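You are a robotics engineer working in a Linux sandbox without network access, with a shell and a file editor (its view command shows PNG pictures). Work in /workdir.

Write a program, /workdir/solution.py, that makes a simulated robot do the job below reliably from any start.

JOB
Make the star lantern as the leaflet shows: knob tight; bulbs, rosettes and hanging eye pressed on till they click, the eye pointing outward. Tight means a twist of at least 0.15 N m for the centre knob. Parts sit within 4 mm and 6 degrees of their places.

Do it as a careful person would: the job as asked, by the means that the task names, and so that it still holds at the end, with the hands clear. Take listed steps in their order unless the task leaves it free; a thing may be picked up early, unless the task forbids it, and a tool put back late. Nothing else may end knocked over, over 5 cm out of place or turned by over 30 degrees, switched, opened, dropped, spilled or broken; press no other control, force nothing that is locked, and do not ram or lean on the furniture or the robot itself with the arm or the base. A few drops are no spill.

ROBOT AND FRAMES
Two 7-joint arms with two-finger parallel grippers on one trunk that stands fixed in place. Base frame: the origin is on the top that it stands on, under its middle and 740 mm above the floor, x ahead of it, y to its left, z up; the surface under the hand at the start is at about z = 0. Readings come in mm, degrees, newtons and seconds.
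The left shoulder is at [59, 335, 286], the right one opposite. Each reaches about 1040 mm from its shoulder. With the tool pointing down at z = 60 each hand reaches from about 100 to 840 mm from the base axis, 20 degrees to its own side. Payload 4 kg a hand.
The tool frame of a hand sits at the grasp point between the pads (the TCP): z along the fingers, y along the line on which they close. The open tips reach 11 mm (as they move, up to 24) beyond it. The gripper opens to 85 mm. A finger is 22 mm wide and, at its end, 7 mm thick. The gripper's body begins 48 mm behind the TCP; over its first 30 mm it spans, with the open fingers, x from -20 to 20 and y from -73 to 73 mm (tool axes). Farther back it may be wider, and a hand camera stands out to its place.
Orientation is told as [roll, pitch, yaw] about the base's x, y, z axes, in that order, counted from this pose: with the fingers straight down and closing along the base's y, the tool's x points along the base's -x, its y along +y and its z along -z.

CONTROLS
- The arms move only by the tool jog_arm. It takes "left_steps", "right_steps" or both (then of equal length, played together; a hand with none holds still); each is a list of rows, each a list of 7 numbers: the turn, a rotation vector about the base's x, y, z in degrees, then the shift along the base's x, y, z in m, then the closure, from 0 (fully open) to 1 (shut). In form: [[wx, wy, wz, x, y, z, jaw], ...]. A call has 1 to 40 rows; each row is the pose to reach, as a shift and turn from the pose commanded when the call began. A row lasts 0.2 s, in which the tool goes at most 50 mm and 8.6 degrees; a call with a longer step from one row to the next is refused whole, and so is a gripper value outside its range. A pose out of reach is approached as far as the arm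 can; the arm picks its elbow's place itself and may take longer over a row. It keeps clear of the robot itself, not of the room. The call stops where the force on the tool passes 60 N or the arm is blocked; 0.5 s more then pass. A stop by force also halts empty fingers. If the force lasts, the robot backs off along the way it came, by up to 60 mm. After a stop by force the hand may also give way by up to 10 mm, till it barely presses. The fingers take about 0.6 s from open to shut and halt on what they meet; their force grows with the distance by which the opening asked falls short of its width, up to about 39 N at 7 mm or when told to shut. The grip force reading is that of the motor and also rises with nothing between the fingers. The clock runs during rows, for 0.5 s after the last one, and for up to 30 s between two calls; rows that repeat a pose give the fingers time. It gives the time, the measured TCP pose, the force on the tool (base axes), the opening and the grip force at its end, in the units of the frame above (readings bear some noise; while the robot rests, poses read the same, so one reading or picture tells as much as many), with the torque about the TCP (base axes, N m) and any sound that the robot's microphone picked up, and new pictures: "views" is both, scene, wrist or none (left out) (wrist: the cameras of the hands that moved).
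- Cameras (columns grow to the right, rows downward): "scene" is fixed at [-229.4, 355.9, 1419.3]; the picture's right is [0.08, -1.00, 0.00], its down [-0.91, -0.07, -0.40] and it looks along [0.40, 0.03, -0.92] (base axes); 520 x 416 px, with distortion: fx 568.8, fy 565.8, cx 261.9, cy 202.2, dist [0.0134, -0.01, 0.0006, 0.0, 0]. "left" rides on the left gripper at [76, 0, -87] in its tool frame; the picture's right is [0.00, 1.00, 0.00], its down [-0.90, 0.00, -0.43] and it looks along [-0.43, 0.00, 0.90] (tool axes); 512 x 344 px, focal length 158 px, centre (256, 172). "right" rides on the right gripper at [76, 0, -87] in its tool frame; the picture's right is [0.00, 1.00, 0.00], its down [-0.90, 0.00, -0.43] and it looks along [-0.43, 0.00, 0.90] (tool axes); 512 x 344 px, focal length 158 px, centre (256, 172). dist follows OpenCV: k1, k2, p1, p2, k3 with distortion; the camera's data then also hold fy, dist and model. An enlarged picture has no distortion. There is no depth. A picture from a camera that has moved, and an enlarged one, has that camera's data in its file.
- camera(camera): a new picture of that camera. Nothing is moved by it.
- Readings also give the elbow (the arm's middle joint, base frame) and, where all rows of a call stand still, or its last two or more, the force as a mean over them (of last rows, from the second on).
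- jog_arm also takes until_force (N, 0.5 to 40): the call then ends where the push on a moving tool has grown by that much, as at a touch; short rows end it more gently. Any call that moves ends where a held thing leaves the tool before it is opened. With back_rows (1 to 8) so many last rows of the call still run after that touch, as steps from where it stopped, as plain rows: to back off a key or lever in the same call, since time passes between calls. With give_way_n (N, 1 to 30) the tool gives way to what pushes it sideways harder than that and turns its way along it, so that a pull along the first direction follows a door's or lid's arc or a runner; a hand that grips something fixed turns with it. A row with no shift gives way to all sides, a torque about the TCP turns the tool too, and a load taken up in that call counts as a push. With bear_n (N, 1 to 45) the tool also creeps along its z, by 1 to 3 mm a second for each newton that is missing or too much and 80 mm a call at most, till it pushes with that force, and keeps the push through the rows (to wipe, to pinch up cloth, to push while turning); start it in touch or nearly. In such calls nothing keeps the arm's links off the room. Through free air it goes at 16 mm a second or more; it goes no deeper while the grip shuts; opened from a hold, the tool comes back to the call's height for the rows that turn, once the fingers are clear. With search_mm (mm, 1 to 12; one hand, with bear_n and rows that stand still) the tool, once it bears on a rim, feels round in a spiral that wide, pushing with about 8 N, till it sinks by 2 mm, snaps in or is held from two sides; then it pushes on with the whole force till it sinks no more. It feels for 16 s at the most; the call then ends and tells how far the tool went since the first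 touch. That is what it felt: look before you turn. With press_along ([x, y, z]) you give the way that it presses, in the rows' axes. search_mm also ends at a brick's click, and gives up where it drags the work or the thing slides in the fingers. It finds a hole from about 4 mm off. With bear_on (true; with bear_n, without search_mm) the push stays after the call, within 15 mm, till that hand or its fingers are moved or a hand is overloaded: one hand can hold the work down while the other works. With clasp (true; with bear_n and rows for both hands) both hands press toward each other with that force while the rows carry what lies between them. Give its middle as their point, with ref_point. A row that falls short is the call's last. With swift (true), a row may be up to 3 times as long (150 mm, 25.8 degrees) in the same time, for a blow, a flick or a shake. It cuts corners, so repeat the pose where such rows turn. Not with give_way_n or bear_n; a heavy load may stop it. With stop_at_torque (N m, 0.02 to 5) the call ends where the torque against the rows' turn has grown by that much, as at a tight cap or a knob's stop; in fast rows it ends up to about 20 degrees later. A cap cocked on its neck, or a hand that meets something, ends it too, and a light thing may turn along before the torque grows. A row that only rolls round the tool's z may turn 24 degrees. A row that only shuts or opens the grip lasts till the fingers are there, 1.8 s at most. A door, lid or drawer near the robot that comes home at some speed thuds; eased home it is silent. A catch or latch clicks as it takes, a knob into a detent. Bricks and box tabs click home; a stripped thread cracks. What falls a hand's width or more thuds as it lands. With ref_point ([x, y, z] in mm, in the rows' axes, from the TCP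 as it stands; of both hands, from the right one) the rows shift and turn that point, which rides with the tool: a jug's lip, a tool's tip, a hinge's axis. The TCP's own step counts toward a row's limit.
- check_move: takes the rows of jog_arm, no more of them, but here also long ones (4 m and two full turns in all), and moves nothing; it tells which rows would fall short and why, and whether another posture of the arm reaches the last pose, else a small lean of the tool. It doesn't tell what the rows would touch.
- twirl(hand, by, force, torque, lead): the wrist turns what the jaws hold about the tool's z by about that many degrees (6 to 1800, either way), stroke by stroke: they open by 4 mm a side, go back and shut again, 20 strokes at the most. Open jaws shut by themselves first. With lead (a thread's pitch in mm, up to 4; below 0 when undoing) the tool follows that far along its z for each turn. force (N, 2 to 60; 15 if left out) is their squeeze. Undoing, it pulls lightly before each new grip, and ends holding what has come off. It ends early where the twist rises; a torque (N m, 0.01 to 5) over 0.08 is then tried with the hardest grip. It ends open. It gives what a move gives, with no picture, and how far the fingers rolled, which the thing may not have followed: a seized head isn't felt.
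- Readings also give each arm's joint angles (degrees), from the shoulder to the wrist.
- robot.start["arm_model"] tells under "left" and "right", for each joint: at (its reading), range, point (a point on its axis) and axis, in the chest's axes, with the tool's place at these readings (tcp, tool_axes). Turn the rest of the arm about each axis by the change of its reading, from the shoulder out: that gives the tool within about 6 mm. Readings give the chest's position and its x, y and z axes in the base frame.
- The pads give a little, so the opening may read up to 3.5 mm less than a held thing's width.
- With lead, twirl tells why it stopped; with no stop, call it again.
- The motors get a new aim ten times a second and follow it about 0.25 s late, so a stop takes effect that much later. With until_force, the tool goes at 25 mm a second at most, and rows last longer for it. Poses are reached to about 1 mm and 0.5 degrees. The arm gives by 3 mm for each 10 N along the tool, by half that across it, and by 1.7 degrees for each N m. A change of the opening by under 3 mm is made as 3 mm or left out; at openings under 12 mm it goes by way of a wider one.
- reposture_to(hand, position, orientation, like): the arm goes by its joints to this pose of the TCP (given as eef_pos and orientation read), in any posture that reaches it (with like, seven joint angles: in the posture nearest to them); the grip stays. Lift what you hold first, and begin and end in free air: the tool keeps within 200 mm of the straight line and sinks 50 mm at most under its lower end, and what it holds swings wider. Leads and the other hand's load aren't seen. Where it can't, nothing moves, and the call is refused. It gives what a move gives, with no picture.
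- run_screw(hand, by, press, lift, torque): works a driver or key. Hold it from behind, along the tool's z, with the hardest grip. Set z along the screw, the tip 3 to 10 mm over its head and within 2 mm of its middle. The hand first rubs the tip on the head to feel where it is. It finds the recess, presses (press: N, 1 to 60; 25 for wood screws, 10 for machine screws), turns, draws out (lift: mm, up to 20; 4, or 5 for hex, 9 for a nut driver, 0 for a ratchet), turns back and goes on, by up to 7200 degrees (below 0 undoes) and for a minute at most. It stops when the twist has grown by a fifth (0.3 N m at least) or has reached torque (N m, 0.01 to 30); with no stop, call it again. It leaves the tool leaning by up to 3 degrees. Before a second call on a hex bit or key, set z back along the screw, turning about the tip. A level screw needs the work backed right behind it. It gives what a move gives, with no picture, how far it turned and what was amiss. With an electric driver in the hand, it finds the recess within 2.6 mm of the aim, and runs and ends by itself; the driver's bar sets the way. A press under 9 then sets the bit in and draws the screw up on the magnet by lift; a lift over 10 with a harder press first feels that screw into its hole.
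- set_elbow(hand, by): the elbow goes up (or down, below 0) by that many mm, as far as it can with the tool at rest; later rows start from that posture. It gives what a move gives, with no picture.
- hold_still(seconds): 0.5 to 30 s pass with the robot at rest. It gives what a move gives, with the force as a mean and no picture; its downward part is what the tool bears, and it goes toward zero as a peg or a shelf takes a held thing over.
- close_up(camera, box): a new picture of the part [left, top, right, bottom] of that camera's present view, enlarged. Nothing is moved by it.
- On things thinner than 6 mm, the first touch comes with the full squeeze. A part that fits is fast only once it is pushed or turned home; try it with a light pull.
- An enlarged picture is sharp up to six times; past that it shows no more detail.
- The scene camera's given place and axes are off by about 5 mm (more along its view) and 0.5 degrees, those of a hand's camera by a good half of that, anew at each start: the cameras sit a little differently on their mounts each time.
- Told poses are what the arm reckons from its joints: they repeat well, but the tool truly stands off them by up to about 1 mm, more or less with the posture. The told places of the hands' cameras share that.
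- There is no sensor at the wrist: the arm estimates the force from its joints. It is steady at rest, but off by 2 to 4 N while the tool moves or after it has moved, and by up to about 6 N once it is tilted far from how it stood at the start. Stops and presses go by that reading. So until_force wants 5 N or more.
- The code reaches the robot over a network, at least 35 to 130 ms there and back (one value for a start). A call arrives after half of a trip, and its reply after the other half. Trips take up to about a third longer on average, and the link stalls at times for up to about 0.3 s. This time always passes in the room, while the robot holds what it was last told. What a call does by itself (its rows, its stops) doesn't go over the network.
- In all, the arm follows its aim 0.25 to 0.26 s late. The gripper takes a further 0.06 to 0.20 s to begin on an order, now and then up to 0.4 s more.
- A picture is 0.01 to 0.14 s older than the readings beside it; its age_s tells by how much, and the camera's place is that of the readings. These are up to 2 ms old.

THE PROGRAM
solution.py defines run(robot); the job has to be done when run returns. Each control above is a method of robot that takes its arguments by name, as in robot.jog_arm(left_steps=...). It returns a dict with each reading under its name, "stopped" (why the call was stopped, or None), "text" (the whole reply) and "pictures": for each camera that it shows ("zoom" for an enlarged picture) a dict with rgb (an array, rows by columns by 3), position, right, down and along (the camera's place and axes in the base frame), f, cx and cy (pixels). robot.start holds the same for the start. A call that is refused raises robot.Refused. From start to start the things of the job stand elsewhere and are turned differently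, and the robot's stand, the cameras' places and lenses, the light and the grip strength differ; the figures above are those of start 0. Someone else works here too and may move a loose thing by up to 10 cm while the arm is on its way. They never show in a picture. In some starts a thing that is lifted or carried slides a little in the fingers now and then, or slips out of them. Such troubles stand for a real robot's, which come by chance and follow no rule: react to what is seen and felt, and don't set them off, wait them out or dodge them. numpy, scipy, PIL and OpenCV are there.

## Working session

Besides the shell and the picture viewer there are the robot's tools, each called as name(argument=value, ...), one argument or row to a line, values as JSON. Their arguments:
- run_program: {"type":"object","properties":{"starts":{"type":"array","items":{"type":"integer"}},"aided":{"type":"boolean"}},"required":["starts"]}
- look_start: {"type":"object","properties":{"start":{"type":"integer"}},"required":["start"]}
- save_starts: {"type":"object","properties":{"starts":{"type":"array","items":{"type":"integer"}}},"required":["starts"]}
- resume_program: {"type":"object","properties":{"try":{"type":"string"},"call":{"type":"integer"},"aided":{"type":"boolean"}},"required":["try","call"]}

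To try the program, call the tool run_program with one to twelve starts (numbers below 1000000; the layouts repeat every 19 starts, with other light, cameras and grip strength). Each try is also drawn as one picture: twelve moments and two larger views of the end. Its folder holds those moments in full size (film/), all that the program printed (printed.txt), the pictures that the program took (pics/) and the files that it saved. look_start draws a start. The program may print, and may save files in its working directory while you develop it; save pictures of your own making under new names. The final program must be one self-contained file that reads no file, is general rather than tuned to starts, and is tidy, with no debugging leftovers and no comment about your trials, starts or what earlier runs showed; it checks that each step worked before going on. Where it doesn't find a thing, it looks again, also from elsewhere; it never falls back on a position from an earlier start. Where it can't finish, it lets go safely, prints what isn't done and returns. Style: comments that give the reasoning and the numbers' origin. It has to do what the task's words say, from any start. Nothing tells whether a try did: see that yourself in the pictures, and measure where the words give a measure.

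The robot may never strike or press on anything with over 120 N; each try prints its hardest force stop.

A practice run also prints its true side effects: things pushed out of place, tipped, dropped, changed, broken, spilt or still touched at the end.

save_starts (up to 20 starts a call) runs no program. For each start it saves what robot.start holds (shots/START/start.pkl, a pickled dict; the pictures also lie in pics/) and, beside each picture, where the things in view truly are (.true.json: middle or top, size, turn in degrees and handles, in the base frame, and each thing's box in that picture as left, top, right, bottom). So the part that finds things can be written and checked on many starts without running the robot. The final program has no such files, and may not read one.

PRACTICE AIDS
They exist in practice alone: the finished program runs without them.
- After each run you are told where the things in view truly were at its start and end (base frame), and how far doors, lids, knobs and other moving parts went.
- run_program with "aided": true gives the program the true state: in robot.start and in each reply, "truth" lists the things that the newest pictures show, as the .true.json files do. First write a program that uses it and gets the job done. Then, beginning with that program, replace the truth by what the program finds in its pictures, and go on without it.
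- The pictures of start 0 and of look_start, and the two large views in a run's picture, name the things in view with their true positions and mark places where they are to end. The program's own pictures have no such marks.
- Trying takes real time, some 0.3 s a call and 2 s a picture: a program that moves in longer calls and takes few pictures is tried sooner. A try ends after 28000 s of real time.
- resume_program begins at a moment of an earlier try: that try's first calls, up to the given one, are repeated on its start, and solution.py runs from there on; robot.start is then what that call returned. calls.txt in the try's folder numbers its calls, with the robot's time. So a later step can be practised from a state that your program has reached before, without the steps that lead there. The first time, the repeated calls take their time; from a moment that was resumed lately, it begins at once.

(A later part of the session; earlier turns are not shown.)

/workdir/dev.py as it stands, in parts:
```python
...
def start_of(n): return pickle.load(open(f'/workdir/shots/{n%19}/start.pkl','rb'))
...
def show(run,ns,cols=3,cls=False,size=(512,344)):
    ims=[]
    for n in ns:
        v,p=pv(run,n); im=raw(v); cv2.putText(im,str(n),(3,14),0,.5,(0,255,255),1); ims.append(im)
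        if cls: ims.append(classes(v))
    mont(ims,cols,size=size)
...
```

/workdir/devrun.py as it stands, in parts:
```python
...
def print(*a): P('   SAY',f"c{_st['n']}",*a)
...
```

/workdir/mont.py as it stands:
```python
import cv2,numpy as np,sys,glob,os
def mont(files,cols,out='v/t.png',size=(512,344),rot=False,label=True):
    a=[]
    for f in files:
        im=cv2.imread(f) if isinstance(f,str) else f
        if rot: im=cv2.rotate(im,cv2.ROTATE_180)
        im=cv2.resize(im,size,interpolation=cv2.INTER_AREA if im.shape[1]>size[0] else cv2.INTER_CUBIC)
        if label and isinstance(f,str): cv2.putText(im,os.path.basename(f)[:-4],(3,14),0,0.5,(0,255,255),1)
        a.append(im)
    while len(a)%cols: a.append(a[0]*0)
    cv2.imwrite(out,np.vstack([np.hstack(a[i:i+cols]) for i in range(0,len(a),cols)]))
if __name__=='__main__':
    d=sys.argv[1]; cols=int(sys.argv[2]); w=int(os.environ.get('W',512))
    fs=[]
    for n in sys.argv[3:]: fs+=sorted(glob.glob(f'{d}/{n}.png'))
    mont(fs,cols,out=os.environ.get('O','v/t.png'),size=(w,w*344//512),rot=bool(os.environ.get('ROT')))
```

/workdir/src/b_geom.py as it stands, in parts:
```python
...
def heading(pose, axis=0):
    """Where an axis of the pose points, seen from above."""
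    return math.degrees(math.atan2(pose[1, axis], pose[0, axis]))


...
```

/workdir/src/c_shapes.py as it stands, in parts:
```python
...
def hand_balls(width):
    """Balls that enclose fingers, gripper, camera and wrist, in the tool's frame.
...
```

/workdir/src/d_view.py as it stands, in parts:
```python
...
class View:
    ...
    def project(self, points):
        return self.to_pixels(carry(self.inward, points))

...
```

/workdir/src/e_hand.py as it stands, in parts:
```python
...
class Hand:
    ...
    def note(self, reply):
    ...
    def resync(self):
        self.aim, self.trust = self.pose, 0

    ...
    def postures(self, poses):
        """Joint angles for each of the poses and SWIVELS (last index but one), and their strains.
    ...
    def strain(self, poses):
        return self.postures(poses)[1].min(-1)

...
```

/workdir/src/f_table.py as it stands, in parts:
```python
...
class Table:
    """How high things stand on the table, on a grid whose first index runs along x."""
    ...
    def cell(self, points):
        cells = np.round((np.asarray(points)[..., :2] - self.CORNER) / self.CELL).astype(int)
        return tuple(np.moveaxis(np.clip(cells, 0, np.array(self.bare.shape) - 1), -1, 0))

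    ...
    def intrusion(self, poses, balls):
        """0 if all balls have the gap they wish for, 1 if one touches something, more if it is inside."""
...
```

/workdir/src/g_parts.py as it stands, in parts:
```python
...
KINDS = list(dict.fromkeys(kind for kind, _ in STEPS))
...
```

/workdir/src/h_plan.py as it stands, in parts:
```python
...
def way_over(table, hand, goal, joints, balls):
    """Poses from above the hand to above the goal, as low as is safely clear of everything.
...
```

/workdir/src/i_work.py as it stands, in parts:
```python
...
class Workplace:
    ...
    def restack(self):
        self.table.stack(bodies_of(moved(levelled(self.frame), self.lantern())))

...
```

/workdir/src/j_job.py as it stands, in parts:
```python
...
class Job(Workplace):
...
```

```bash
cd /workdir && ./seg 021_start109 16 | grep -vE "locate|short|way c|ANYWAY" | head -60
```

```text
== 16 rosette c1161 t1889 frame [348.3 -84.8] 0.0
 p1167 measure_lying 0.64 [-0.1 0.3 0. 0. 0. -0.4] 
 plan 0.16 right direct | lean 20 str 0.04 intr 0.00 | lean 20 str 0.00 intr 0.00
 p1171 measure_lying 0.91 [-0.1 0.2 -0. -0. -0. 0.3] 
 p1176 measure_load 0.29 [-0.9 -0.5 -0. -0. 0.1 0.3] true [0.4 0.3 0.3]
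 p1176 measure_load 0.28 [-1. -0.7 -0.1 -0. -1.3 0.3] 
 p1181 fit_frame False 0.16 [-0. 0. 1. 0. 0.1 -0. ] true [-0. 0. 0.8]
 p1186 fit_frame False 0.19 [-0. 0. -0. 0. 0. 0.] true [-0.3 -0.3 0.1]
 p1190 fit_frame False 0.00 [0. 0. 0. 0. 0. 0.] true [ 0.2 -0.4 0.3]
 p1194 fit_frame False 0.10 [-0. 0. -0. 0. 0. 0.] true [-0.6 0.3 0.5]
 SAY c1194 rosette: the frame isn't in sight
 reach False right [344. 126. 40.] lean 20 dev 8 [55. 61. -8. 57. 7. 82. -3.]
 reach False right [344. 126. 40.] lean 20 dev 3 [57. 60. -3. 58. 4. 81. -1.]
 SAY c1222 rosette: the arm couldn't reach
 reach False right [346. 124. 40.] lean 20 dev 2 [ 53. 59. -1. 61. -7. 78. -22.]
 reach False right [346. 124. 40.] lean 20 dev 4 [ 55. 58. 4. 62. -10. 78. -20.]
 SAY c1251 rosette: the arm couldn't reach
 reach False right [340. 127. 40.] lean 20 dev 4 [61. 59. -4. 62. 12. 78. 21.]
 reach False right [340. 127. 40.] lean 20 dev 2 [63. 58. -1. 62. 10. 77. 23.]
 SAY c1280 rosette: the arm couldn't reach
 reach False right [347. 120. 40.] lean 20 dev 9 [ 54. 54. 9. 71. -22. 71. -38.]
 reach False right [347. 120. 40.] lean 20 dev 11 [ 55. 54. 12. 71. -25. 71. -36.]
 SAY c1309 rosette: the arm couldn't reach
 reach False right [336. 126. 40.] lean 20 dev 3 [66. 54. -3. 72. 19. 68. 43.]
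 reach False right [336. 126. 40.] lean 20 dev 3 [68. 54. 2. 72. 14. 67. 46.]
 SAY c1338 rosette: the arm couldn't reach
 reach False right [346. 116. 40.] lean 20 dev 9 [ 42. 49. -8. 83. -16. 54. -68.]
 reach False right [346. 116. 40.] lean 20 dev 7 [ 42. 49. -7. 83. -17. 54. -67.]
 SAY c1368 rosette: the arm couldn't reach
 reach False right [334. 124. 40.] lean 20 dev 8 [75. 48. 8. 85. 17. 51. 70.]
 reach False right [334. 124. 40.] lean 20 dev 2 [85. 51. 27. 88. -1. 46. 83.]
 SAY c1398 rosette: the arm couldn't reach
 RESULT rosette GAVEUP 237
 reach False right [344. 126. 40.] lean 20 dev 7 [ 74. 64. 37. 60. -29. 85. 19.]
 reach True right [ 410. -335. 160.] lean 25 dev 54 [129. -8. 131. 142. 33. 9. -28.]
 reach False right [344. 126. 40.] lean 20 dev 11 [63. 61. 12. 59. -9. 81. 7.]
 SAY c1427 eye: the arm couldn't reach
 reach False right [346. 124. 40.] lean 20 dev 8 [ 60. 60. 15. 63. -20. 78. -13.]
 reach False right [346. 124. 40.] lean 20 dev 3 [ 62. 60. 20. 63. -24. 79. -10.]
 SAY c1456 eye: the arm couldn't reach
 reach False right [340. 127. 40.] lean 20 dev 10 [69. 59. 12. 63. -1. 76. 29.]
 reach False right [340. 127. 40.] lean 20 dev 5 [71. 60. 18. 63. -6. 76. 32.]
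 SAY c1485 eye: the arm couldn't reach
 reach False right [347. 120. 40.] lean 20 dev 4 [ 63. 58. 28. 72. -38. 74. -27.]
 c1511 t2388 jog_a {'until_force': 6} [-247.6 18.8 9.3] F [-0.1, -1.5, 6.8] Mz 0.05 w 34.8 26.6 row 4 (right hand): touch 
```

```bash
cd /workdir && sed -n '1196,1212p' runs/021_start109/calls.txt | cut -c1-220; ./seg 021_start109 16 | sed -n '14,30p' | cut -c1-260; cat dev.py | head -60
```

```text
1196 1932.7 s check_move
1197 1935.4 s jog_arm
1198 1936.8 s jog_arm
1199 1937.7 s jog_arm
1200 1937.8 s check_move
1201 1938.5 s jog_arm
1202 1939.7 s jog_arm
1203 1940.7 s jog_arm
1204 1940.7 s check_move
1205 1941.5 s jog_arm
1206 1942.6 s jog_arm
1207 1944.6 s jog_arm
1208 1944.6 s check_move
1209 1949.6 s jog_arm
1210 1950.9 s jog_arm
1211 1952.9 s jog_arm
1212 1952.9 s check_move
 way c1190 z 197 intr 0.00 str 0.02 [437. -34. 197.] [349. 17. 197.]
 p1194 fit_frame False 0.10 [-0. 0. -0. 0. 0. 0.] true [-0.6 0.3 0.5]
 SAY c1194 rosette: the frame isn't in sight
 way c1195 z 197 intr 0.00 str 0.02 [349. 17. 197.] [344. 126. 40.]
 reach False right [344. 126. 40.] lean 20 dev 8 [55. 61. -8. 57. 7. 82. -3.]
 way c1206 z 228 intr 0.00 str 0.68 [345. 129. 56.] [ 410. -335. 160.]
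 way c1210 z 228 intr 0.00 str 0.65 [ 410. -335. 160.] [344. 126. 40.]
 reach False right [344. 126. 40.] lean 20 dev 3 [57. 60. -3. 58. 4. 81. -1.]
 SAY c1222 rosette: the arm couldn't reach
 reach False right [346. 124. 40.] lean 20 dev 2 [ 53. 59. -1. 61. -7. 78. -22.]
 way c1235 z 228 intr 0.00 str 0.62 [348. 126. 57.] [ 410. -335. 160.]
 way c1239 z 228 intr 0.00 str 0.62 [ 410. -336. 160.] [346. 124. 40.]
 reach False right [346. 124. 40.] lean 20 dev 4 [ 55. 58. 4. 62. -10. 78. -20.]
 SAY c1251 rosette: the arm couldn't reach
 reach False right [340. 127. 40.] lean 20 dev 4 [61. 59. -4. 62. 12. 78. 21.]
 way c1264 z 228 intr 0.00 str 0.62 [341. 129. 56.] [ 410. -335. 160.]
 way c1268 z 228 intr 0.00 str 0.62 [ 410. -336. 160.] [340. 127. 40.]
import glob,pickle,os,sys,json,types,time
from mont import mont
for f in sorted(glob.glob('/workdir/src/[a-y]*.py')): exec(compile(open(f).read(),f,'exec'))
np.set_printoptions(precision=2,suppress=True,linewidth=160)
def ld(d,n): return pickle.load(open(glob.glob(f'/workdir/runs/{d}/{n}.pkl' if os.path.isdir(f'/workdir/runs/{d}') else f'/workdir/runs/{d}*/{n}.pkl')[0],'rb'))
def draw(view,shape,pose,k=1,im=None):
    if im is None: im=cv2.resize(np.clip(view.rgb[:,:,::-1],0,255).astype(np.uint8),None,fx=k,fy=k,interpolation=cv2.INTER_CUBIC)
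    ic=inverse(view.eye)@pose
    p,n,c=outline(view,shape,ic,3.0)
    if len(p)==0: return im
    px=view.to_pixels(carry(ic,p)); o=find_edges(view,px,n,c,3)
    for q,oo in zip(px,o):
        col=(0,0,255) if not np.isfinite(oo) else (0,255,0) if abs(oo)<1.2 else (0,255,255)
        cv2.circle(im,tuple(np.round(((q+.5)*k-.5)*8).astype(int)),int(5*k),col,-1,shift=3)
    return im
def fit_dims(views,make,d0,placing,nx,reaches=(3,2,1,1,.7),ds=3.0,xs=None):
    """joint fit of dims and poses; samples are re-expressed on the vertices by nearest segment"""
    from scipy.optimize import least_squares
    d=np.array(d0,float); x=np.zeros(nx); xs=np.full(nx,10.) if xs is None else np.array(xs,float)
    for reach in reaches:
        M=[]
        sh=make(d); shs=[make(d+e*0.01) for e in np.eye(len(d))]
        V=np.vstack([c for _,c in sh]); dV=np.stack([(np.vstack([c for _,c in s])-V)/0.01 for s in shs],-1)
        for v,ic in zip(views,placing(x)):
            p,n,c=outline(v,sh,ic,3.0)
            if not len(p): M.append(None); continue
            # find supporting vertex pairs
            A=[];B=[];o=0
            for _,cn in sh:
                r=cv2.convexHull(v.to_pixels(carry(ic,cn)).astype(np.float32),returnPoints=False)[:,0]; A+=list(r+o); B+=list(np.roll(r,-1)+o); o+=len(cn)
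            A=np.array(A);B=np.array(B); E=V[B]-V[A]
            t=np.clip(((p[:,None]-V[A])*E).sum(-1)/np.maximum((E*E).sum(-1),1e-9),0,1); k=np.linalg.norm(V[A]+t[...,None]*E-p[:,None],axis=-1).argmin(1); t=t[np.arange(len(p)),k]
            dp=dV[A[k]]*(1-t)[:,None,None]+dV[B[k]]*t[:,None,None]
            s=carry(ic,p); px=v.to_pixels(s); off=find_edges(v,px,n,c,int(np.clip(reach*v.f/np.median(s[:,2]),3,60))); ok=np.isfinite(off)
            M.append((p[ok],dp[ok],n[ok],((px*n).sum(1)+off)[ok]))
        def res(y):
            return np.concatenate([(v.to_pixels(carry(ic,m[0]+m[1]@(y[nx:]-d)))*m[2]).sum(1)-m[3] for v,ic,m in zip(views,placing(y[:nx]),M) if m]+[(y[nx:]-d0)/ds,y[:nx]/xs])
        y=np.r_[x,d]
        for it in range(4):
            e=res(y); w=1/np.sqrt(1+(e/max(1,reach*1.5))**2)/3; w[-len(y):]=1
            r=least_squares(lambda y:res(y)*w,y,max_nfev=3); y=r.x
        x=y[:nx]; d=y[nx:]; r.fun=res(y)
    print('n',len(r.fun),'median px',np.median(np.abs(r.fun)))
    return x,d
def pose_of(r,side):
    p=shift(*r[side+'_eef_pos']); p[:3,:3]=Rotation.from_euler('xyz',r[side+'_orientation'],degrees=True).as_matrix()@DOWN[:3,:3]; return p
def view_of(d,n,side,mount=np.eye(4),gains=(1,1,1)):
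    p=ld(d,n); T=pose_of(p['reply'],side)
    return View(p,mount,gains,[carry(T,b) for b in finger_bodies(p['reply'][side+'_gripper_width'])]),T
def shade(v,im=None):
    if im is None: im=np.clip(v.rgb[:,:,::-1]*1.3,0,255).astype(np.uint8).copy()
    cv2.drawContours(im,cv2.findContours(cv2.resize(v.blind,im.shape[1::-1]),cv2.RETR_LIST,cv2.CHAIN_APPROX_NONE)[0],-1,(255,0,255),1); return im
ML=nudge([-3.29,-1.72,0.08,0.09,0.16,-0.07]); MR=nudge([-1.18,-0.3,2.08,0.02,0.14,0.08])
def classes(v):
    im=np.zeros((*v.size,3),np.uint8)
    for n,c in dict(solid=(128,0,128),table=(90,60,30),white=(255,255,255),wood=(60,110,160),gold=(0,170,200),yellow=(0,255,255),green=(0,200,0),red=(0,0,255),pink=(200,120,255),blue=(255,80,0)).items(): im[v.masks[n]]=c
    im[v.blind>0]//=3
    return im

def start_of(n): return pickle.load(open(f'/workdir/shots/{n%19}/start.pkl','rb'))
```

```bash
cd /workdir && sed -n 60,100p dev.py; ./p <<'E'
show('021_start109',[1176,1181,1186,1190,1194,1167])
E
```

```text
def start_of(n): return pickle.load(open(f'/workdir/shots/{n%19}/start.pkl','rb'))
def truth_of(n):
    out={}
    for f in glob.glob(f'/workdir/shots/{n%19}/pics/*.true.json'):
        for t in json.load(open(f))['things']: out[(t['name'],tuple(t['centre']))]=t
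    return list(out.values())
def survey_of(run,n):
    s=start_of(n); vs=[]
    for f in sorted(glob.glob(f'/workdir/runs/{run}_start{n}/[lr][0-9].pkl')):
        nm=os.path.basename(f)[:-4]; side='left' if nm[0]=='l' else 'right'
        vs.append(view_of(f'{run}_start{n}',nm,side,np.eye(4),Hand(types.SimpleNamespace(start=s),side).gains)[0])
    return vs

def pv(run,n,hide_load=False):
    """view + record of a picture saved by the dev build"""
    p=pickle.load(open(f'/workdir/runs/{run}/p{int(n):04d}.pkl','rb')); p['rgb']=cv2.imdecode(p['rgb'],-1)
    T=pose_of(p['reply'],p['side']); p['T']=T
    hid=[carry(T,b) for b in finger_bodies(p['reply'][p['side']+'_gripper_width'])]
    KN={k.name:k for k in KINDS}
    p['mounted']=[(KN[a],b) for a,b in p.get('mounted',[])]
    if p.get('load'):
        p['load']=(KN[p['load'][0]],p['load'][1])
        if hide_load: hid+=bodies_of(moved(T@p['load'][1],p['load'][0].shape))
    return View(p,p.get('mount',np.eye(4)),p.get('gains',np.ones(3)),hid),p
def raw(v): return np.clip(v.rgb[:,:,::-1],0,255).astype(np.uint8).copy()
def show(run,ns,cols=3,cls=False,size=(512,344)):
    ims=[]
    for n in ns:
        v,p=pv(run,n); im=raw(v); cv2.putText(im,str(n),(3,14),0,.5,(0,255,255),1); ims.append(im)
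        if cls: ims.append(classes(v))
    mont(ims,cols,size=size)
def lantern(p):
    parts=[carry(seat,b) for k,seat in p['mounted'] for b in bodies_of(k.shape)]
    return [("red", TAB), *dyed("solid", WHEEL + STUDS + parts)]
def wire(v,im,bodies,col=(0,255,255),k=1):
    for b in bodies:
        if carry(v.inward,b)[:,2].min()<15: continue
        h=cv2.convexHull(np.round(((v.project(b)+.5)*k-.5)*8).astype(np.int32)); cv2.polylines(im,[h],True,col,1,cv2.LINE_AA,3)
    return im
```

View /workdir/v/t.png

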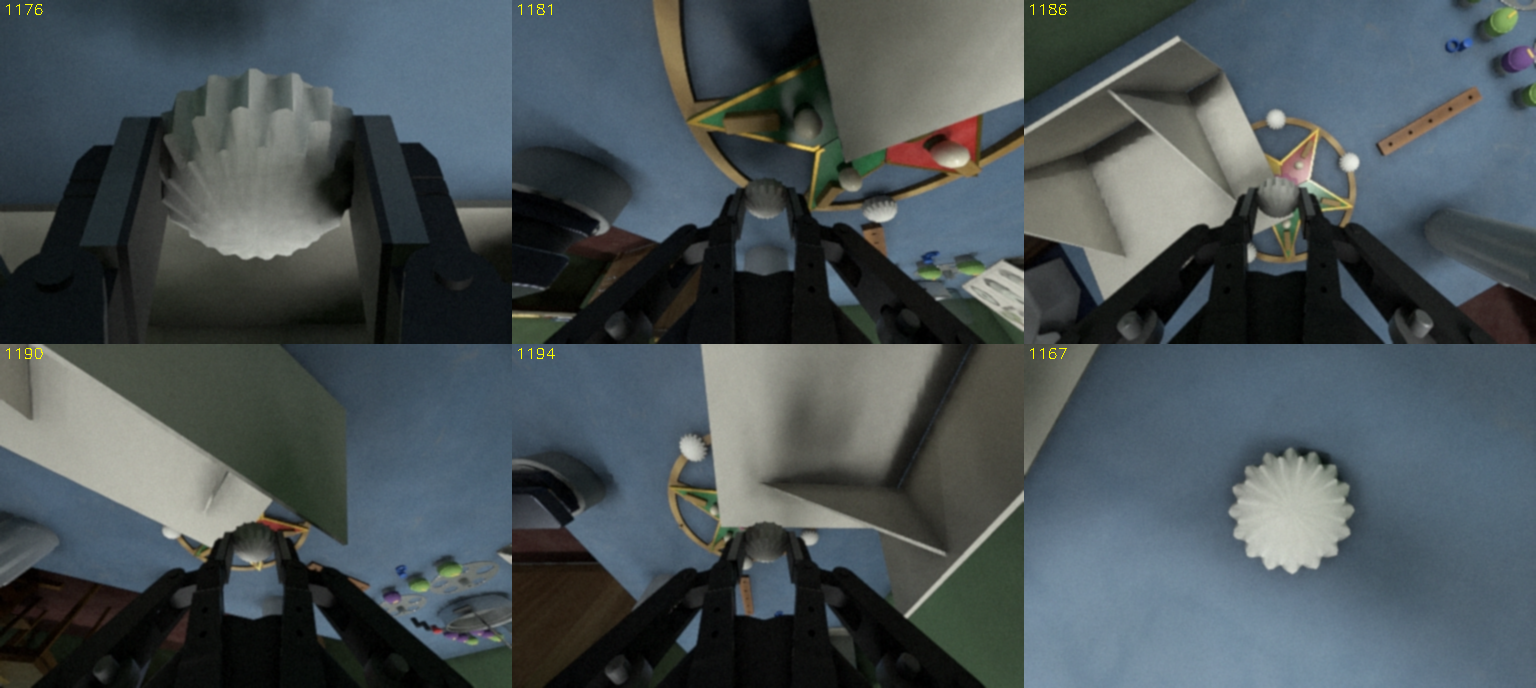

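View /workdir/runs/021_start109/film.png

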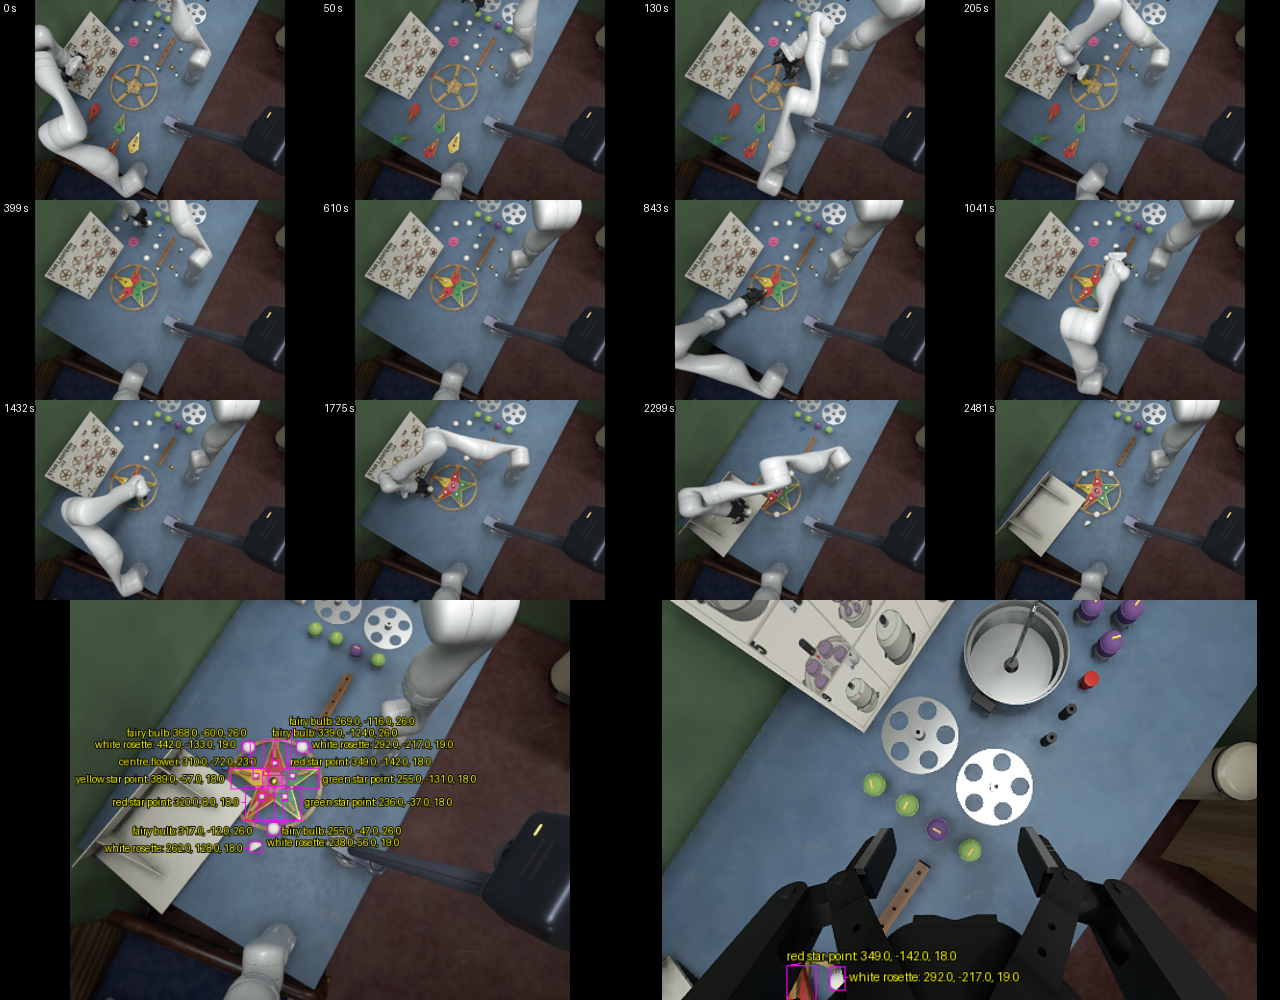

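```bash
cd /workdir && awk '/^== 14/{on=1} /^== 16/{on=0} on' runs/021_start109/log.txt | sed 's/  */ /g' | cut -c1-230 | grep -v locate; ls runs/021_start109/film
```

```text
== 14 rosette c1103 t1811 frame [346. -86.1] -0.4
 p1109 measure_lying 0.67 [ 0.1 -0.2 0. 0. -0. 0.9] 
 plan 0.00 right direct | lean 0 str 0.00 intr 0.00 | lean 0 str 0.00 intr 0.00
 p1113 measure_lying 0.91 [-0.2 0.7 0. 0. 0. -2.9] 
 p1118 measure_load 0.60 [-0.2 0.2 0. -0. 0.2 0.3] true [-0.8 0.1 0. ]
 p1124 fit_frame True 0.99 [ 4. -4.8 -0.3 -0.1 0.1 -0.2] true [ 0.2 -0.9 0.4]
 p1125 measure_load 0.62 [-0.9 0.4 -0. -0. 0.1 0.2] true [ 0.2 -0.9 -0.6]
 c1127 t1842 jog_a {'until_force': 6} [-0.1 -0. 9.4] F [0.5, -0.7, 1.7] Mz 0.3 w 35.5 26.6 row 6 (right hand): touch 
 c1128 t1846 jog_a {'bear_n': 7, 'search_mm': 4} [-0.3 2.8 1.6] F [-0.2, -0.5, 0.9] Mz 0.14 w 35.5 26.8 row 2 (right hand): it sank and bears again, or is held from two sides; the commanded pose is now the measured one ['the right
 c1129 t1848 jog_a {'bear_n': 14} [-0.2 2.7 1.4] F [-2.0, -3.8, 14.0] Mz 0.14 w 35.5 27.1 
 c1130 t1849 jog_a {'bear_n': 19} [-0.3 3.2 0.4] F [-2.7, -4.4, 16.6] Mz 0.09 w 35.5 26.8 ['heard: snap']
== 15 rosette c1132 t1852 frame [349.9 -91. ] -0.6
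 p1137 fit_frame True 0.98 [-2. 7.1 0. -0. -0. 0.1] 
 p1139 measure_lying 0.67 [ 0.2 -0.1 0. -0. 0. 1.5] 
 plan 0.12 right direct | lean 20 str 0.00 intr 0.00 | lean 20 str 0.00 intr 0.00
 p1143 measure_lying 0.94 [-0.2 0.3 -0. -0. -0. -0.7] 
 p1148 measure_load 0.54 [-0.9 0.2 -0. -0. 0.2 -0.1] true [-0.1 -0.6 -0.1]
 p1153 fit_frame True 0.86 [ 0.3 -1. 1. 0. 0.1 0.5] true [0.4 0.4 0.1]
 p1154 measure_load 0.88 [-0.3 -0. 0.1 0. 0.2 -0.5] true [0.4 0.4 0.1]
 c1156 t1880 jog_a {'until_force': 6} [-0.2 0.2 8.5] F [1.0, 0.0, 0.7] Mz 0.09 w 35.3 25.8 row 6 (right hand): touch 
 c1157 t1884 jog_a {'bear_n': 7, 'search_mm': 4} [-1.6 1.1 0.6] F [1.4, -1.1, 0.6] Mz 0.12 w 35.3 27.0 row 2 (right hand): it sank and bears again, or is held from two sides; the commanded pose is now the measured one ['the right 
 c1158 t1885 jog_a {'bear_n': 14} [-1.6 1. 0.2] F [0.5, -1.2, 14.8] Mz 0.05 w 35.3 26.7 
 c1159 t1887 jog_a {'bear_n': 19} [-1.7 1.1 -0.7] F [1.0, -0.1, 18.2] Mz 0.06 w 35.3 26.4 ['heard: snap']
00_0s.png
01_50s.png
02_130s.png
03_205s.png
04_399s.png
05_610s.png
06_843s.png
07_1041s.png
08_1432s.png
09_1775s.png
10_2299s.png
11_2481s.png
```

```bash
cd /workdir && ./p <<'E'
import glob
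ns=sorted(int(os.path.basename(f)[1:5]) for f in glob.glob('/workdir/runs/021_start109/p*.pkl'))
ns=[n for n in ns if 1080<n<1182]
print(ns)
for n in ns:
    v,p=pv('021_start109',n); r=p['reply']; s=p['side']
    print(n,r['time_s'],s,np.round(r[s+'_eef_pos']),np.round(r[s+'_orientation']),'elbow',np.round(r[s+'_elbow']),np.round(r[s+'_joint angles']))
show('021_start109',[1124,1137,1138,1153,1165,1166],size=(440,296))
E
awk '/^== 13/{on=1} /^== 14/{on=0} on' runs/021_start109/log.txt | sed 's/  */ /g' | cut -c1-200 | grep -E "plan|way|reach|REPOS|short"
```

```text
[1081, 1082, 1086, 1091, 1096, 1097, 1108, 1109, 1113, 1118, 1124, 1125, 1137, 1138, 1139, 1143, 1148, 1153, 1154, 1166, 1167, 1171, 1176, 1181]
1081 1783.4 right [ 470. -503.  160.] [ -0.  25. 120.] elbow [ 210. -326.  679.] [  4.  21.  18. 120.  27.  26. -71.]
1082 1783.4 right [ 470. -503.  160.] [ -0.  25. 120.] elbow [ 210. -326.  679.] [  4.  21.  18. 120.  27.  26. -71.]
1086 1787.5 right [ 484. -528.   56.] [ -0.   0. 150.] elbow [ 284. -488.  605.] [-34.  41. -13. 101.  14.  40. -16.]
1091 1792.9 right [ 485. -528.   60.] [ -0.   0. 148.] elbow [ 282. -487.  607.] [-34.  40. -13. 100.  13.  41. -19.]
1096 1800.9 right [ 464. -177.   62.] [   0.    0. -156.] elbow [ 323. -322.  614.] [  3.  39. -26. 108.  26.  39. -20.]
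1097 1800.9 right [ 464. -177.   62.] [   0.    0. -156.] elbow [ 323. -322.  614.] [  3.  39. -26. 108.  26.  39. -20.]
1108 1816.6 right [ 544. -451.  160.] [ -0.  25. 120.] elbow [ 253. -318.  659.] [  5.  27.   9. 107.  30.  36. -81.]
1109 1816.6 right [ 544. -451.  160.] [ -0.  25. 120.] elbow [ 253. -318.  659.] [  5.  27.   9. 107.  30.  36. -81.]
1113 1821.2 right [ 562. -479.   55.] [ -0.  -0. 166.] elbow [ 327. -482.  573.] [-29.  47. -20.  88.  20.  48. -13.]
1118 1826.6 right [ 563. -478.   60.] [ -0.   0. 163.] elbow [ 326. -477.  577.] [-28.  46. -19.  88.  18.  48. -15.]
1124 1838.5 right [301.  55.  63.] [  -0.    0. -117.] elbow [ 301. -171.  592.] [ 35.  44. -36. 103.  34.  45. -25.]
1125 1838.5 right [301.  55.  63.] [  -0.    0. -117.] elbow [ 301. -171.  592.] [ 35.  44. -36. 103.  34.  45. -25.]
1137 1860.0 right [ 371. -267.  160.] [ 0. 25. 90.] elbow [ 191. -240.  675.] [  37.   22.    6.  116.   23.   57. -135.]
1138 1860.0 right [ 371. -267.  160.] [ 0. 25. 90.] elbow [ 191. -240.  675.] [  37.   22.    6.  116.   23.   57. -135.]
1139 1860.0 right [ 371. -267.  160.] [ 0. 25. 90.] elbow [ 191. -240.  675.] [  37.   22.    6.  116.   23.   57. -135.]
1143 1866.5 right [ 381. -296.   58.] [   0.  -20. -179.] elbow [ 328. -366.  609.] [ -7.  40. -17. 109.  11.  53. -15.]
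1148 1872.4 right [ 380. -296.   63.] [   0.  -20. -179.] elbow [ 323. -366.  612.] [ -7.  39. -16. 109.  10.  54. -14.]
1153 1876.0 right [ 308. -220.   64.] [   0.  -20. -154.] elbow [ 306. -299.  626.] [  9.  36. -22. 118.  16.  49. -16.]
1154 1876.0 right [ 308. -220.   64.] [   0.  -20. -154.] elbow [ 306. -299.  626.] [  9.  36. -22. 118.  16.  49. -16.]
1166 1895.6 right [ 623. -395.  160.] [  -0.   25. -150.] elbow [ 257. -485.  624.] [-37.  37. -32.  96.   3.  33.  41.]
1167 1895.6 right [ 623. -395.  160.] [  -0.   25. -150.] elbow [ 257. -485.  624.] [-37.  37. -32.  96.   3.  33.  41.]
1171 1902.8 right [ 653. -389.   58.] [  0. -20.  90.] elbow [ 398. -424.  518.] [-15.  56.   2.  66. -23.  65. -63.]
1176 1908.0 right [ 654. -389.   63.] [  0. -20.  90.] elbow [ 397. -423.  520.] [-15.  56.   2.  66. -23.  66. -63.]
1181 1914.7 right [204. -79.  66.] [   0.  -20. -120.] elbow [ 188. -128.  632.] [ 59.  35.  -2. 116.   1.  49.  -1.]
 plan 0.01 right direct | lean 0 str 0.00 intr 0.00 | lean 0 str 0.00 intr 0.00Traceback (most recent call last):
  File "/workdir/_snip.py", line 9, in <module>
    show('021_start109',[1124,1137,1138,1153,1165,1166],size=(440,296))
    ~~~~^^^^^^^^^^^^^^^^^^^^^^^^^^^^^^^^^^^^^^^^^^^^^^^^^^^^^^^^^^^^^^^
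  File "/workdir/dev.py", line 88, in show
    v,p=pv(run,n); im=raw(v); cv2.putText(im,str(n),(3,14),0,.5,(0,255,255),1); ims.append(im)
        ~~^^^^^^^
  File "/workdir/dev.py", line 75, in pv
    p=pickle.load(open(f'/workdir/runs/{run}/p{int(n):04d}.pkl','rb')); p['rgb']=cv2.imdecode(p['rgb'],-1)
                  ~~~~^^^^^^^^^^^^^^^^^^^^^^^^^^^^^^^^^^^^^^^^^^^^^^^
FileNotFoundError: [Errno 2] No such file or directory: '/workdir/runs/021_start109/p1165.pkl'
```

```bash
cd /workdir && ./p <<'E'
show('021_start109',[1096,1108,1124,1137,1153,1166],size=(440,296))
E
```

```text
(no output)
```

View /workdir/v/t.png

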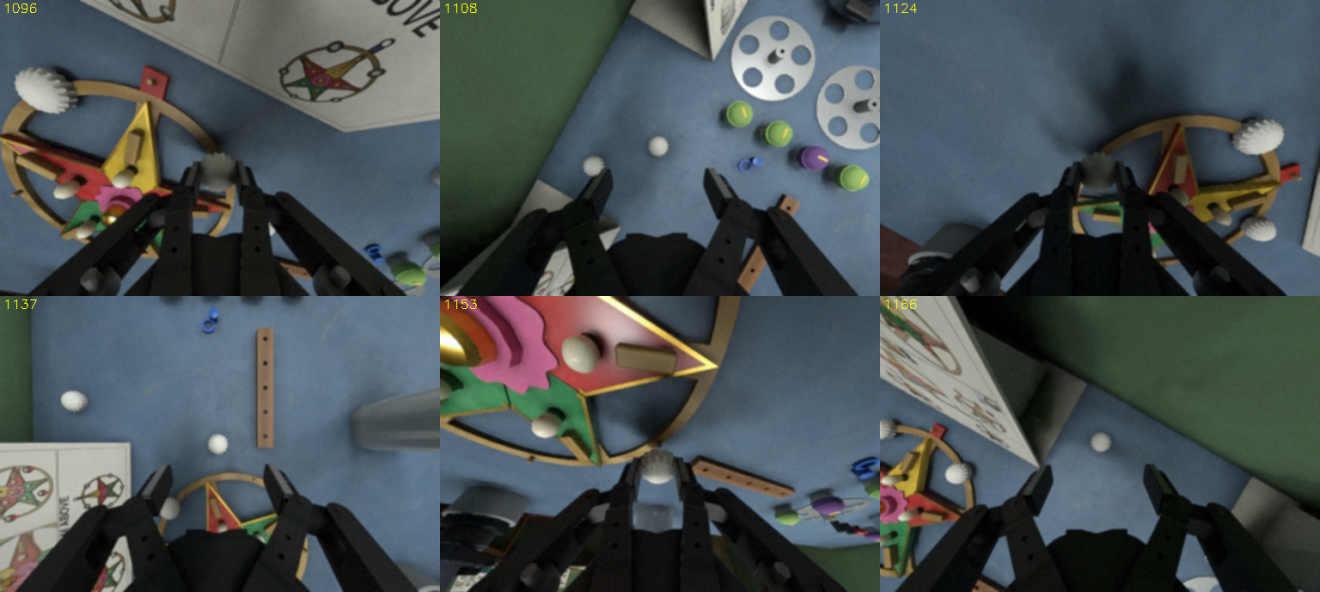

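```bash
cd /workdir && ./p <<'E'
q=pickle.load(open('/workdir/runs/021_start109/state1161.pk','rb'))
t=Table(); t.bare,t.foreign=(np.unpackbits(b)[:t.bare.size].reshape(t.bare.shape)>0 for b in q['table'][:2]); t.tall=cv2.imdecode(q['table'][2],-1).astype(float)
im=np.dstack([t.bare*120,np.minimum(t.tall,300)*.8,t.foreign*100]).astype(np.uint8)[::-1,::-1]
v,p=pv('021_start109',1166); tr=p['truth']; tr=tr['things'] if isinstance(tr,dict) else tr
print([ (x['name'],x['centre'],x.get('size')) for x in tr if 'bulb' not in x['name'] and 'point' not in x['name'] and 'rosette' not in x['name']])
for x in range(500,800,30): print(x,[int(t.tall[t.cell([x,y])]) for y in range(-400,-200,15)], ''.join('.' if t.bare[t.cell([x,y])] else '#' for y in range(-400,-200,5)))
ims=[]
for n in (1166,1137):
    v,p=pv('021_start109',n); I=cv2.resize(raw(v),None,fx=1.5,fy=1.5)
    for x in range(500,801,50):
        for y in range(-400,-199,50):
            u=(v.project(np.array([x,y,0.]))*1.5).astype(int); cv2.circle(I,tuple(u),2,(0,0,255) if (x,y)==(550,-300) else (0,255,255),-1)
    ims.append(I)
mont(ims+[im[50:450,300:900].copy()],3,size=(600,403))
E
```

```text
[('centre flower', [347.0, -87.0, 23.0], [70.0, 74.0, 13.0])]
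500 [0, 0, 0, 0, 0, 0, 0, 0, 0, 0, 0, 0, 0, 0] ........................................
530 [0, 0, 0, 0, 0, 0, 0, 0, 0, 0, 0, 0, 0, 0] ........................................
560 [0, 0, 0, 0, 0, 0, 24, 24, 24, 24, 24, 24, 25, 25] ....................####################
590 [0, 0, 0, 0, 0, 0, 78, 78, 79, 79, 79, 79, 79, 79] ....................####################
620 [0, 0, 0, 0, 0, 0, 133, 133, 133, 133, 133, 134, 134, 134] .....................###################
650 [0, 0, 0, 0, 0, 0, 187, 188, 188, 188, 188, 188, 188, 189] .######.............####################
680 [0, 0, 0, 0, 0, 0, 242, 242, 242, 243, 243, 243, 243, 243] ....................####################
710 [0, 0, 0, 0, 0, 0, 270, 270, 270, 270, 270, 270, 270, 270] ....................####################
740 [0, 0, 0, 0, 0, 0, 0, 270, 270, 270, 270, 270, 270, 270] ....................####################
770 [900, 900, 900, 900, 900, 900, 900, 900, 900, 900, 900, 900, 900, 900] ########################################
```

View /workdir/v/t.png

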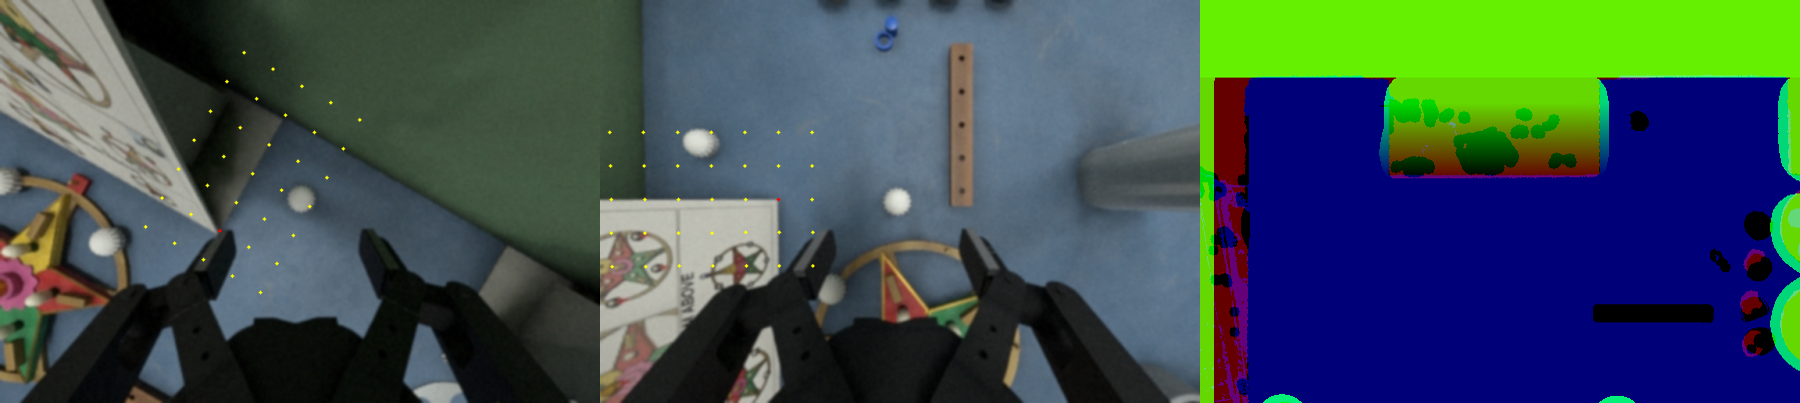

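```bash
cd /workdir && sed -n '1170,1182p' runs/021_start109/calls.txt | tr '\n' ';'; ./p <<'E'
q=pickle.load(open('/workdir/runs/021_start109/state1161.pk','rb'))
s=start_of(109); j=Job(types.SimpleNamespace(start=s))
j.frame=q['frame']; j.mounted=[(KINDS[k],p) for k,p in q['mounted']]
t=j.table; t.bare,t.foreign=(np.unpackbits(b)[:t.bare.size].reshape(t.bare.shape)>0 for b in q['table'][:2]); t.tall=cv2.imdecode(q['table'][2],-1).astype(float); j.restack()
v,p=pv('021_start109',1176); h=j.hands[1]; h.note(p['reply']); h.resync()
v2,p2=pv('021_start109',1181); goal=p2['T']
balls=hand_balls(h.width)
po,st=h.postures(goal); joints=po[st.argmin()]
print(h.joints,joints)
w=way_over(t,h,goal,joints,balls)
for T in w[::3]: print(T[:3,3].round(),'z',T[:3,2],'head',round(heading(T)),t.intrusion(T,balls).round(2),h.strain(T).round(2),h.postures(T)[0][0].round())
show('021_start109',[1171,1176],cols=2)
E
```

```text
1170 1902.8 s jog_arm;1171 1902.9 s close_up;1172 1904.0 s jog_arm;1173 1905.7 s jog_arm;1174 1906.7 s jog_arm;1175 1908.0 s jog_arm;1176 1908.1 s close_up;1177 1909.1 s jog_arm;1178 1909.2 s check_move;1179 1913.3 s reposture_to;1180 1914.7 s jog_arm;1181 1914.7 s camera;1182 1917.3 s jog_arm;[-14.6  56.2   2.2  65.6 -23.   66.  -63.1] [ 60.56  35.07  -0.   115.13  -0.29  49.4   -0.43]
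[ 654. -389.   85.] z [-0.    0.34 -0.94] head -90 0.0 0.04 [-15.  54.  -0.  65. -21.  67. -66.]
[ 601. -389.   85.] z [-0.06  0.32 -0.95] head -79 0.0 0.04 [-15.  50.  -0.  75. -18.  65. -54.]
[ 554. -393.   85.] z [-0.12  0.28 -0.95] head -67 0.0 0.03 [-15.  46.  -0.  82. -16.  63. -44.]
[ 512. -392.   85.] z [-0.17  0.24 -0.96] head -56 0.0 0.02 [-15.  43.  -0.  89. -12.  61. -34.]
[ 475. -386.   85.] z [-0.21  0.19 -0.96] head -44 0.0 0.02 [-13.  40.  -0.  95.  -9.  59. -26.]
[ 441. -374.   85.] z [-0.24  0.14 -0.96] head -33 0.0 0.01 [-10.  37.  -0. 102.  -6.  56. -18.]
[ 410. -355.   85.] z [-0.26  0.08 -0.96] head -21 0.0 0.01 [ -6.  35.  -0. 107.  -4.  53. -12.]
[ 380. -331.   85.] z [-0.27  0.02 -0.96] head -9 0.0 0.01 [ -0.  32.  -0. 113.  -1.  51.  -8.]
[ 351. -300.   85.] z [-0.28 -0.04 -0.96] head 3 0.0 0.0 [  7.  30.  -0. 117.   0.  48.  -5.]
[ 323. -263.   85.] z [-0.27 -0.1  -0.96] head 15 0.0 0.05 [ 17.  29.  -0. 121.   1.  47.  -3.]
[ 293. -220.   85.] z [-0.25 -0.16 -0.95] head 27 0.0 0.14 [ 28.  28.  -0. 123.   2.  46.  -2.]
[ 262. -171.   85.] z [-0.23 -0.21 -0.95] head 39 0.0 0.1 [ 40.  29.  -0. 122.   1.  47.  -2.]
[ 228. -117.   85.] z [-0.2  -0.26 -0.95] head 52 0.0 0.0 [ 53.  31.  -0. 118.   0.  50.  -1.]
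```

View /workdir/v/t.png

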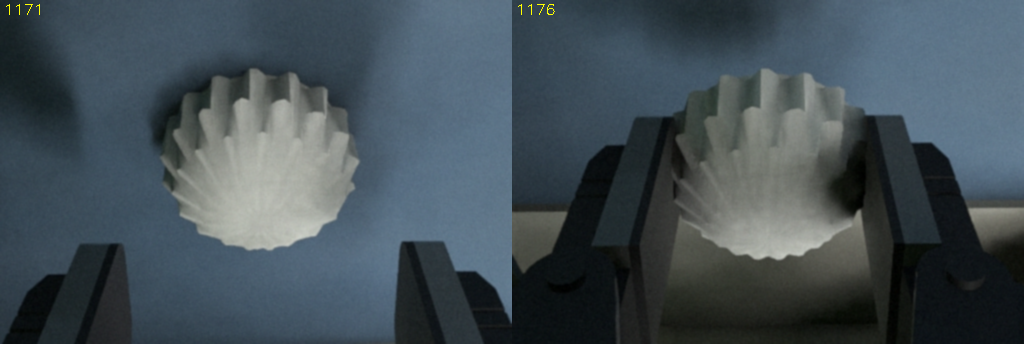

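```bash
cd /workdir && W=200 ./seg 021_start110 8 | grep -vE "locate|short|way c" | head -50; for s in 7 9; do ./seg 021_start110 $s "==|RESULT|DROP"; done
```

```text
== 8 bulb c425 t658 frame [394.1 -37.5] 0.3
 p0432 measure_lying 0.98 [0.2 0.1 0. 0. 0. 0.9] 
 plan 2.13 right RELAY0 [ 545. -200.] | lean 0 str 0.02 intr 0.00 | lean 0 str 0.01 intr 0.00
 p0436 measure_lying 0.74 [-0.6 0.4 0. 0. 0. 0.2] 
 p0441 measure_load 0.62 [-0. -0.8 -0.1 -0. -0.4 -0.4] true [ 1.1 -0.9 0.2]
 c446 t682 jog_a {'until_force': 6} F [-0.4, -0.1, 0.9] Mz -0.09 w 16.5 41.3 row 8 (right hand): touch 
 p0453 fit_frame True 0.95 [-0.4 1.8 -0.2 -0.1 -0.2 -0.2] 
 p0454 measure_lying 0.97 [ 0.5 -0.1 0. -0. -0. -0.4] 
 plan 0.85 left direct | lean 55 str 0.13 intr 0.00 | lean 35 str 0.00 intr 0.00
 p0462 measure_lying 0.99 [-1.8 -0.6 0. 0. 0. -0.3] 
 p0467 measure_load 0.93 [ 0.6 -0.3 -0. -0. -0.7 0.6] true [ 0.4 -0.4 -0.2]
 DROP bulb [ 9. 64.5 79.6]
 SAY c472 bulb: it slipped in the fingers
== 8 bulb c473 t725 frame [393.6 -35.8] 0.2
 p0478 fit_frame True 0.98 [ 1.4 -3.3 -0.1 0.1 -0. -0.1] 
 p0490 ANYWAY 0.41 [374.1 33.7 12.8] [374.2 30.9 13.5] tilt 46 head -79 low -1.1
 p0499 ANYWAY 0.41 [374.7 33.2 12.2] [374. 30.2 13.7] tilt 42 head -99 low -0.4
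 p0504 fit_frame True 0.92 [-0. 0.2 -0.1 -0. -0. -0.1] 
 p0514 ANYWAY 0.42 [375.6 34.5 6.8] [373.4 36.2 5.1] tilt 74 head -0 low -13.1
 p0521 measure_lying 0.92 [-0. 0.2 0. 0. -0. 4.1] 
 p0530 ANYWAY 0.86 [ 275.9 -230.6 9.2] [ 275.8 -230.6 9. ] tilt 1 head 64 low 0.7
 plan 1.13 right direct | lean 55 str 0.25 intr 0.00 | lean 35 str 0.02 intr 0.00
 p0539 measure_lying 0.98 [-0.3 1.5 0. -0. -0. 0.6] 
 p0544 measure_load 0.94 [ 1.6 0.1 0. -0.1 -0.6 1.3] true [ 0. -2.7 0.9]
 p0549 fit_frame True 0.88 [ 1.6 0.4 0.3 0.3 -0. -0.4] true [-1.7 -0.5 -1.7]
 p0550 measure_load 0.84 [-0.1 -1.2 -0.1 -0. 0.9 1.3] true [-1.7 -0.5 -0.7]
 c552 t847 jog_a {'until_force': 6} [-0.3 0.1 2.3] F [-0.6, -0.5, 0.6] Mz -0.02 w 16.8 41.3 row 13 (right hand): touch's li 
 c553 t848 jog_a {'bear_n': 14} [-0.5 -0.1 1.1] F [-1.2, -1.1, 12.4] Mz 0.06 w 16.8 40.9 ['heard: snap']
 RESULT bulb ok 130
== 7 bulb c368 t569 frame [395.4 -39.7] -0.0
== 9 bulb c555 t851 frame [396.7 -38.4] -0.5
== 9 bulb c857 t1373 frame [394.7 -38.9] -0.1
 RESULT bulb GAVEUP 348
```

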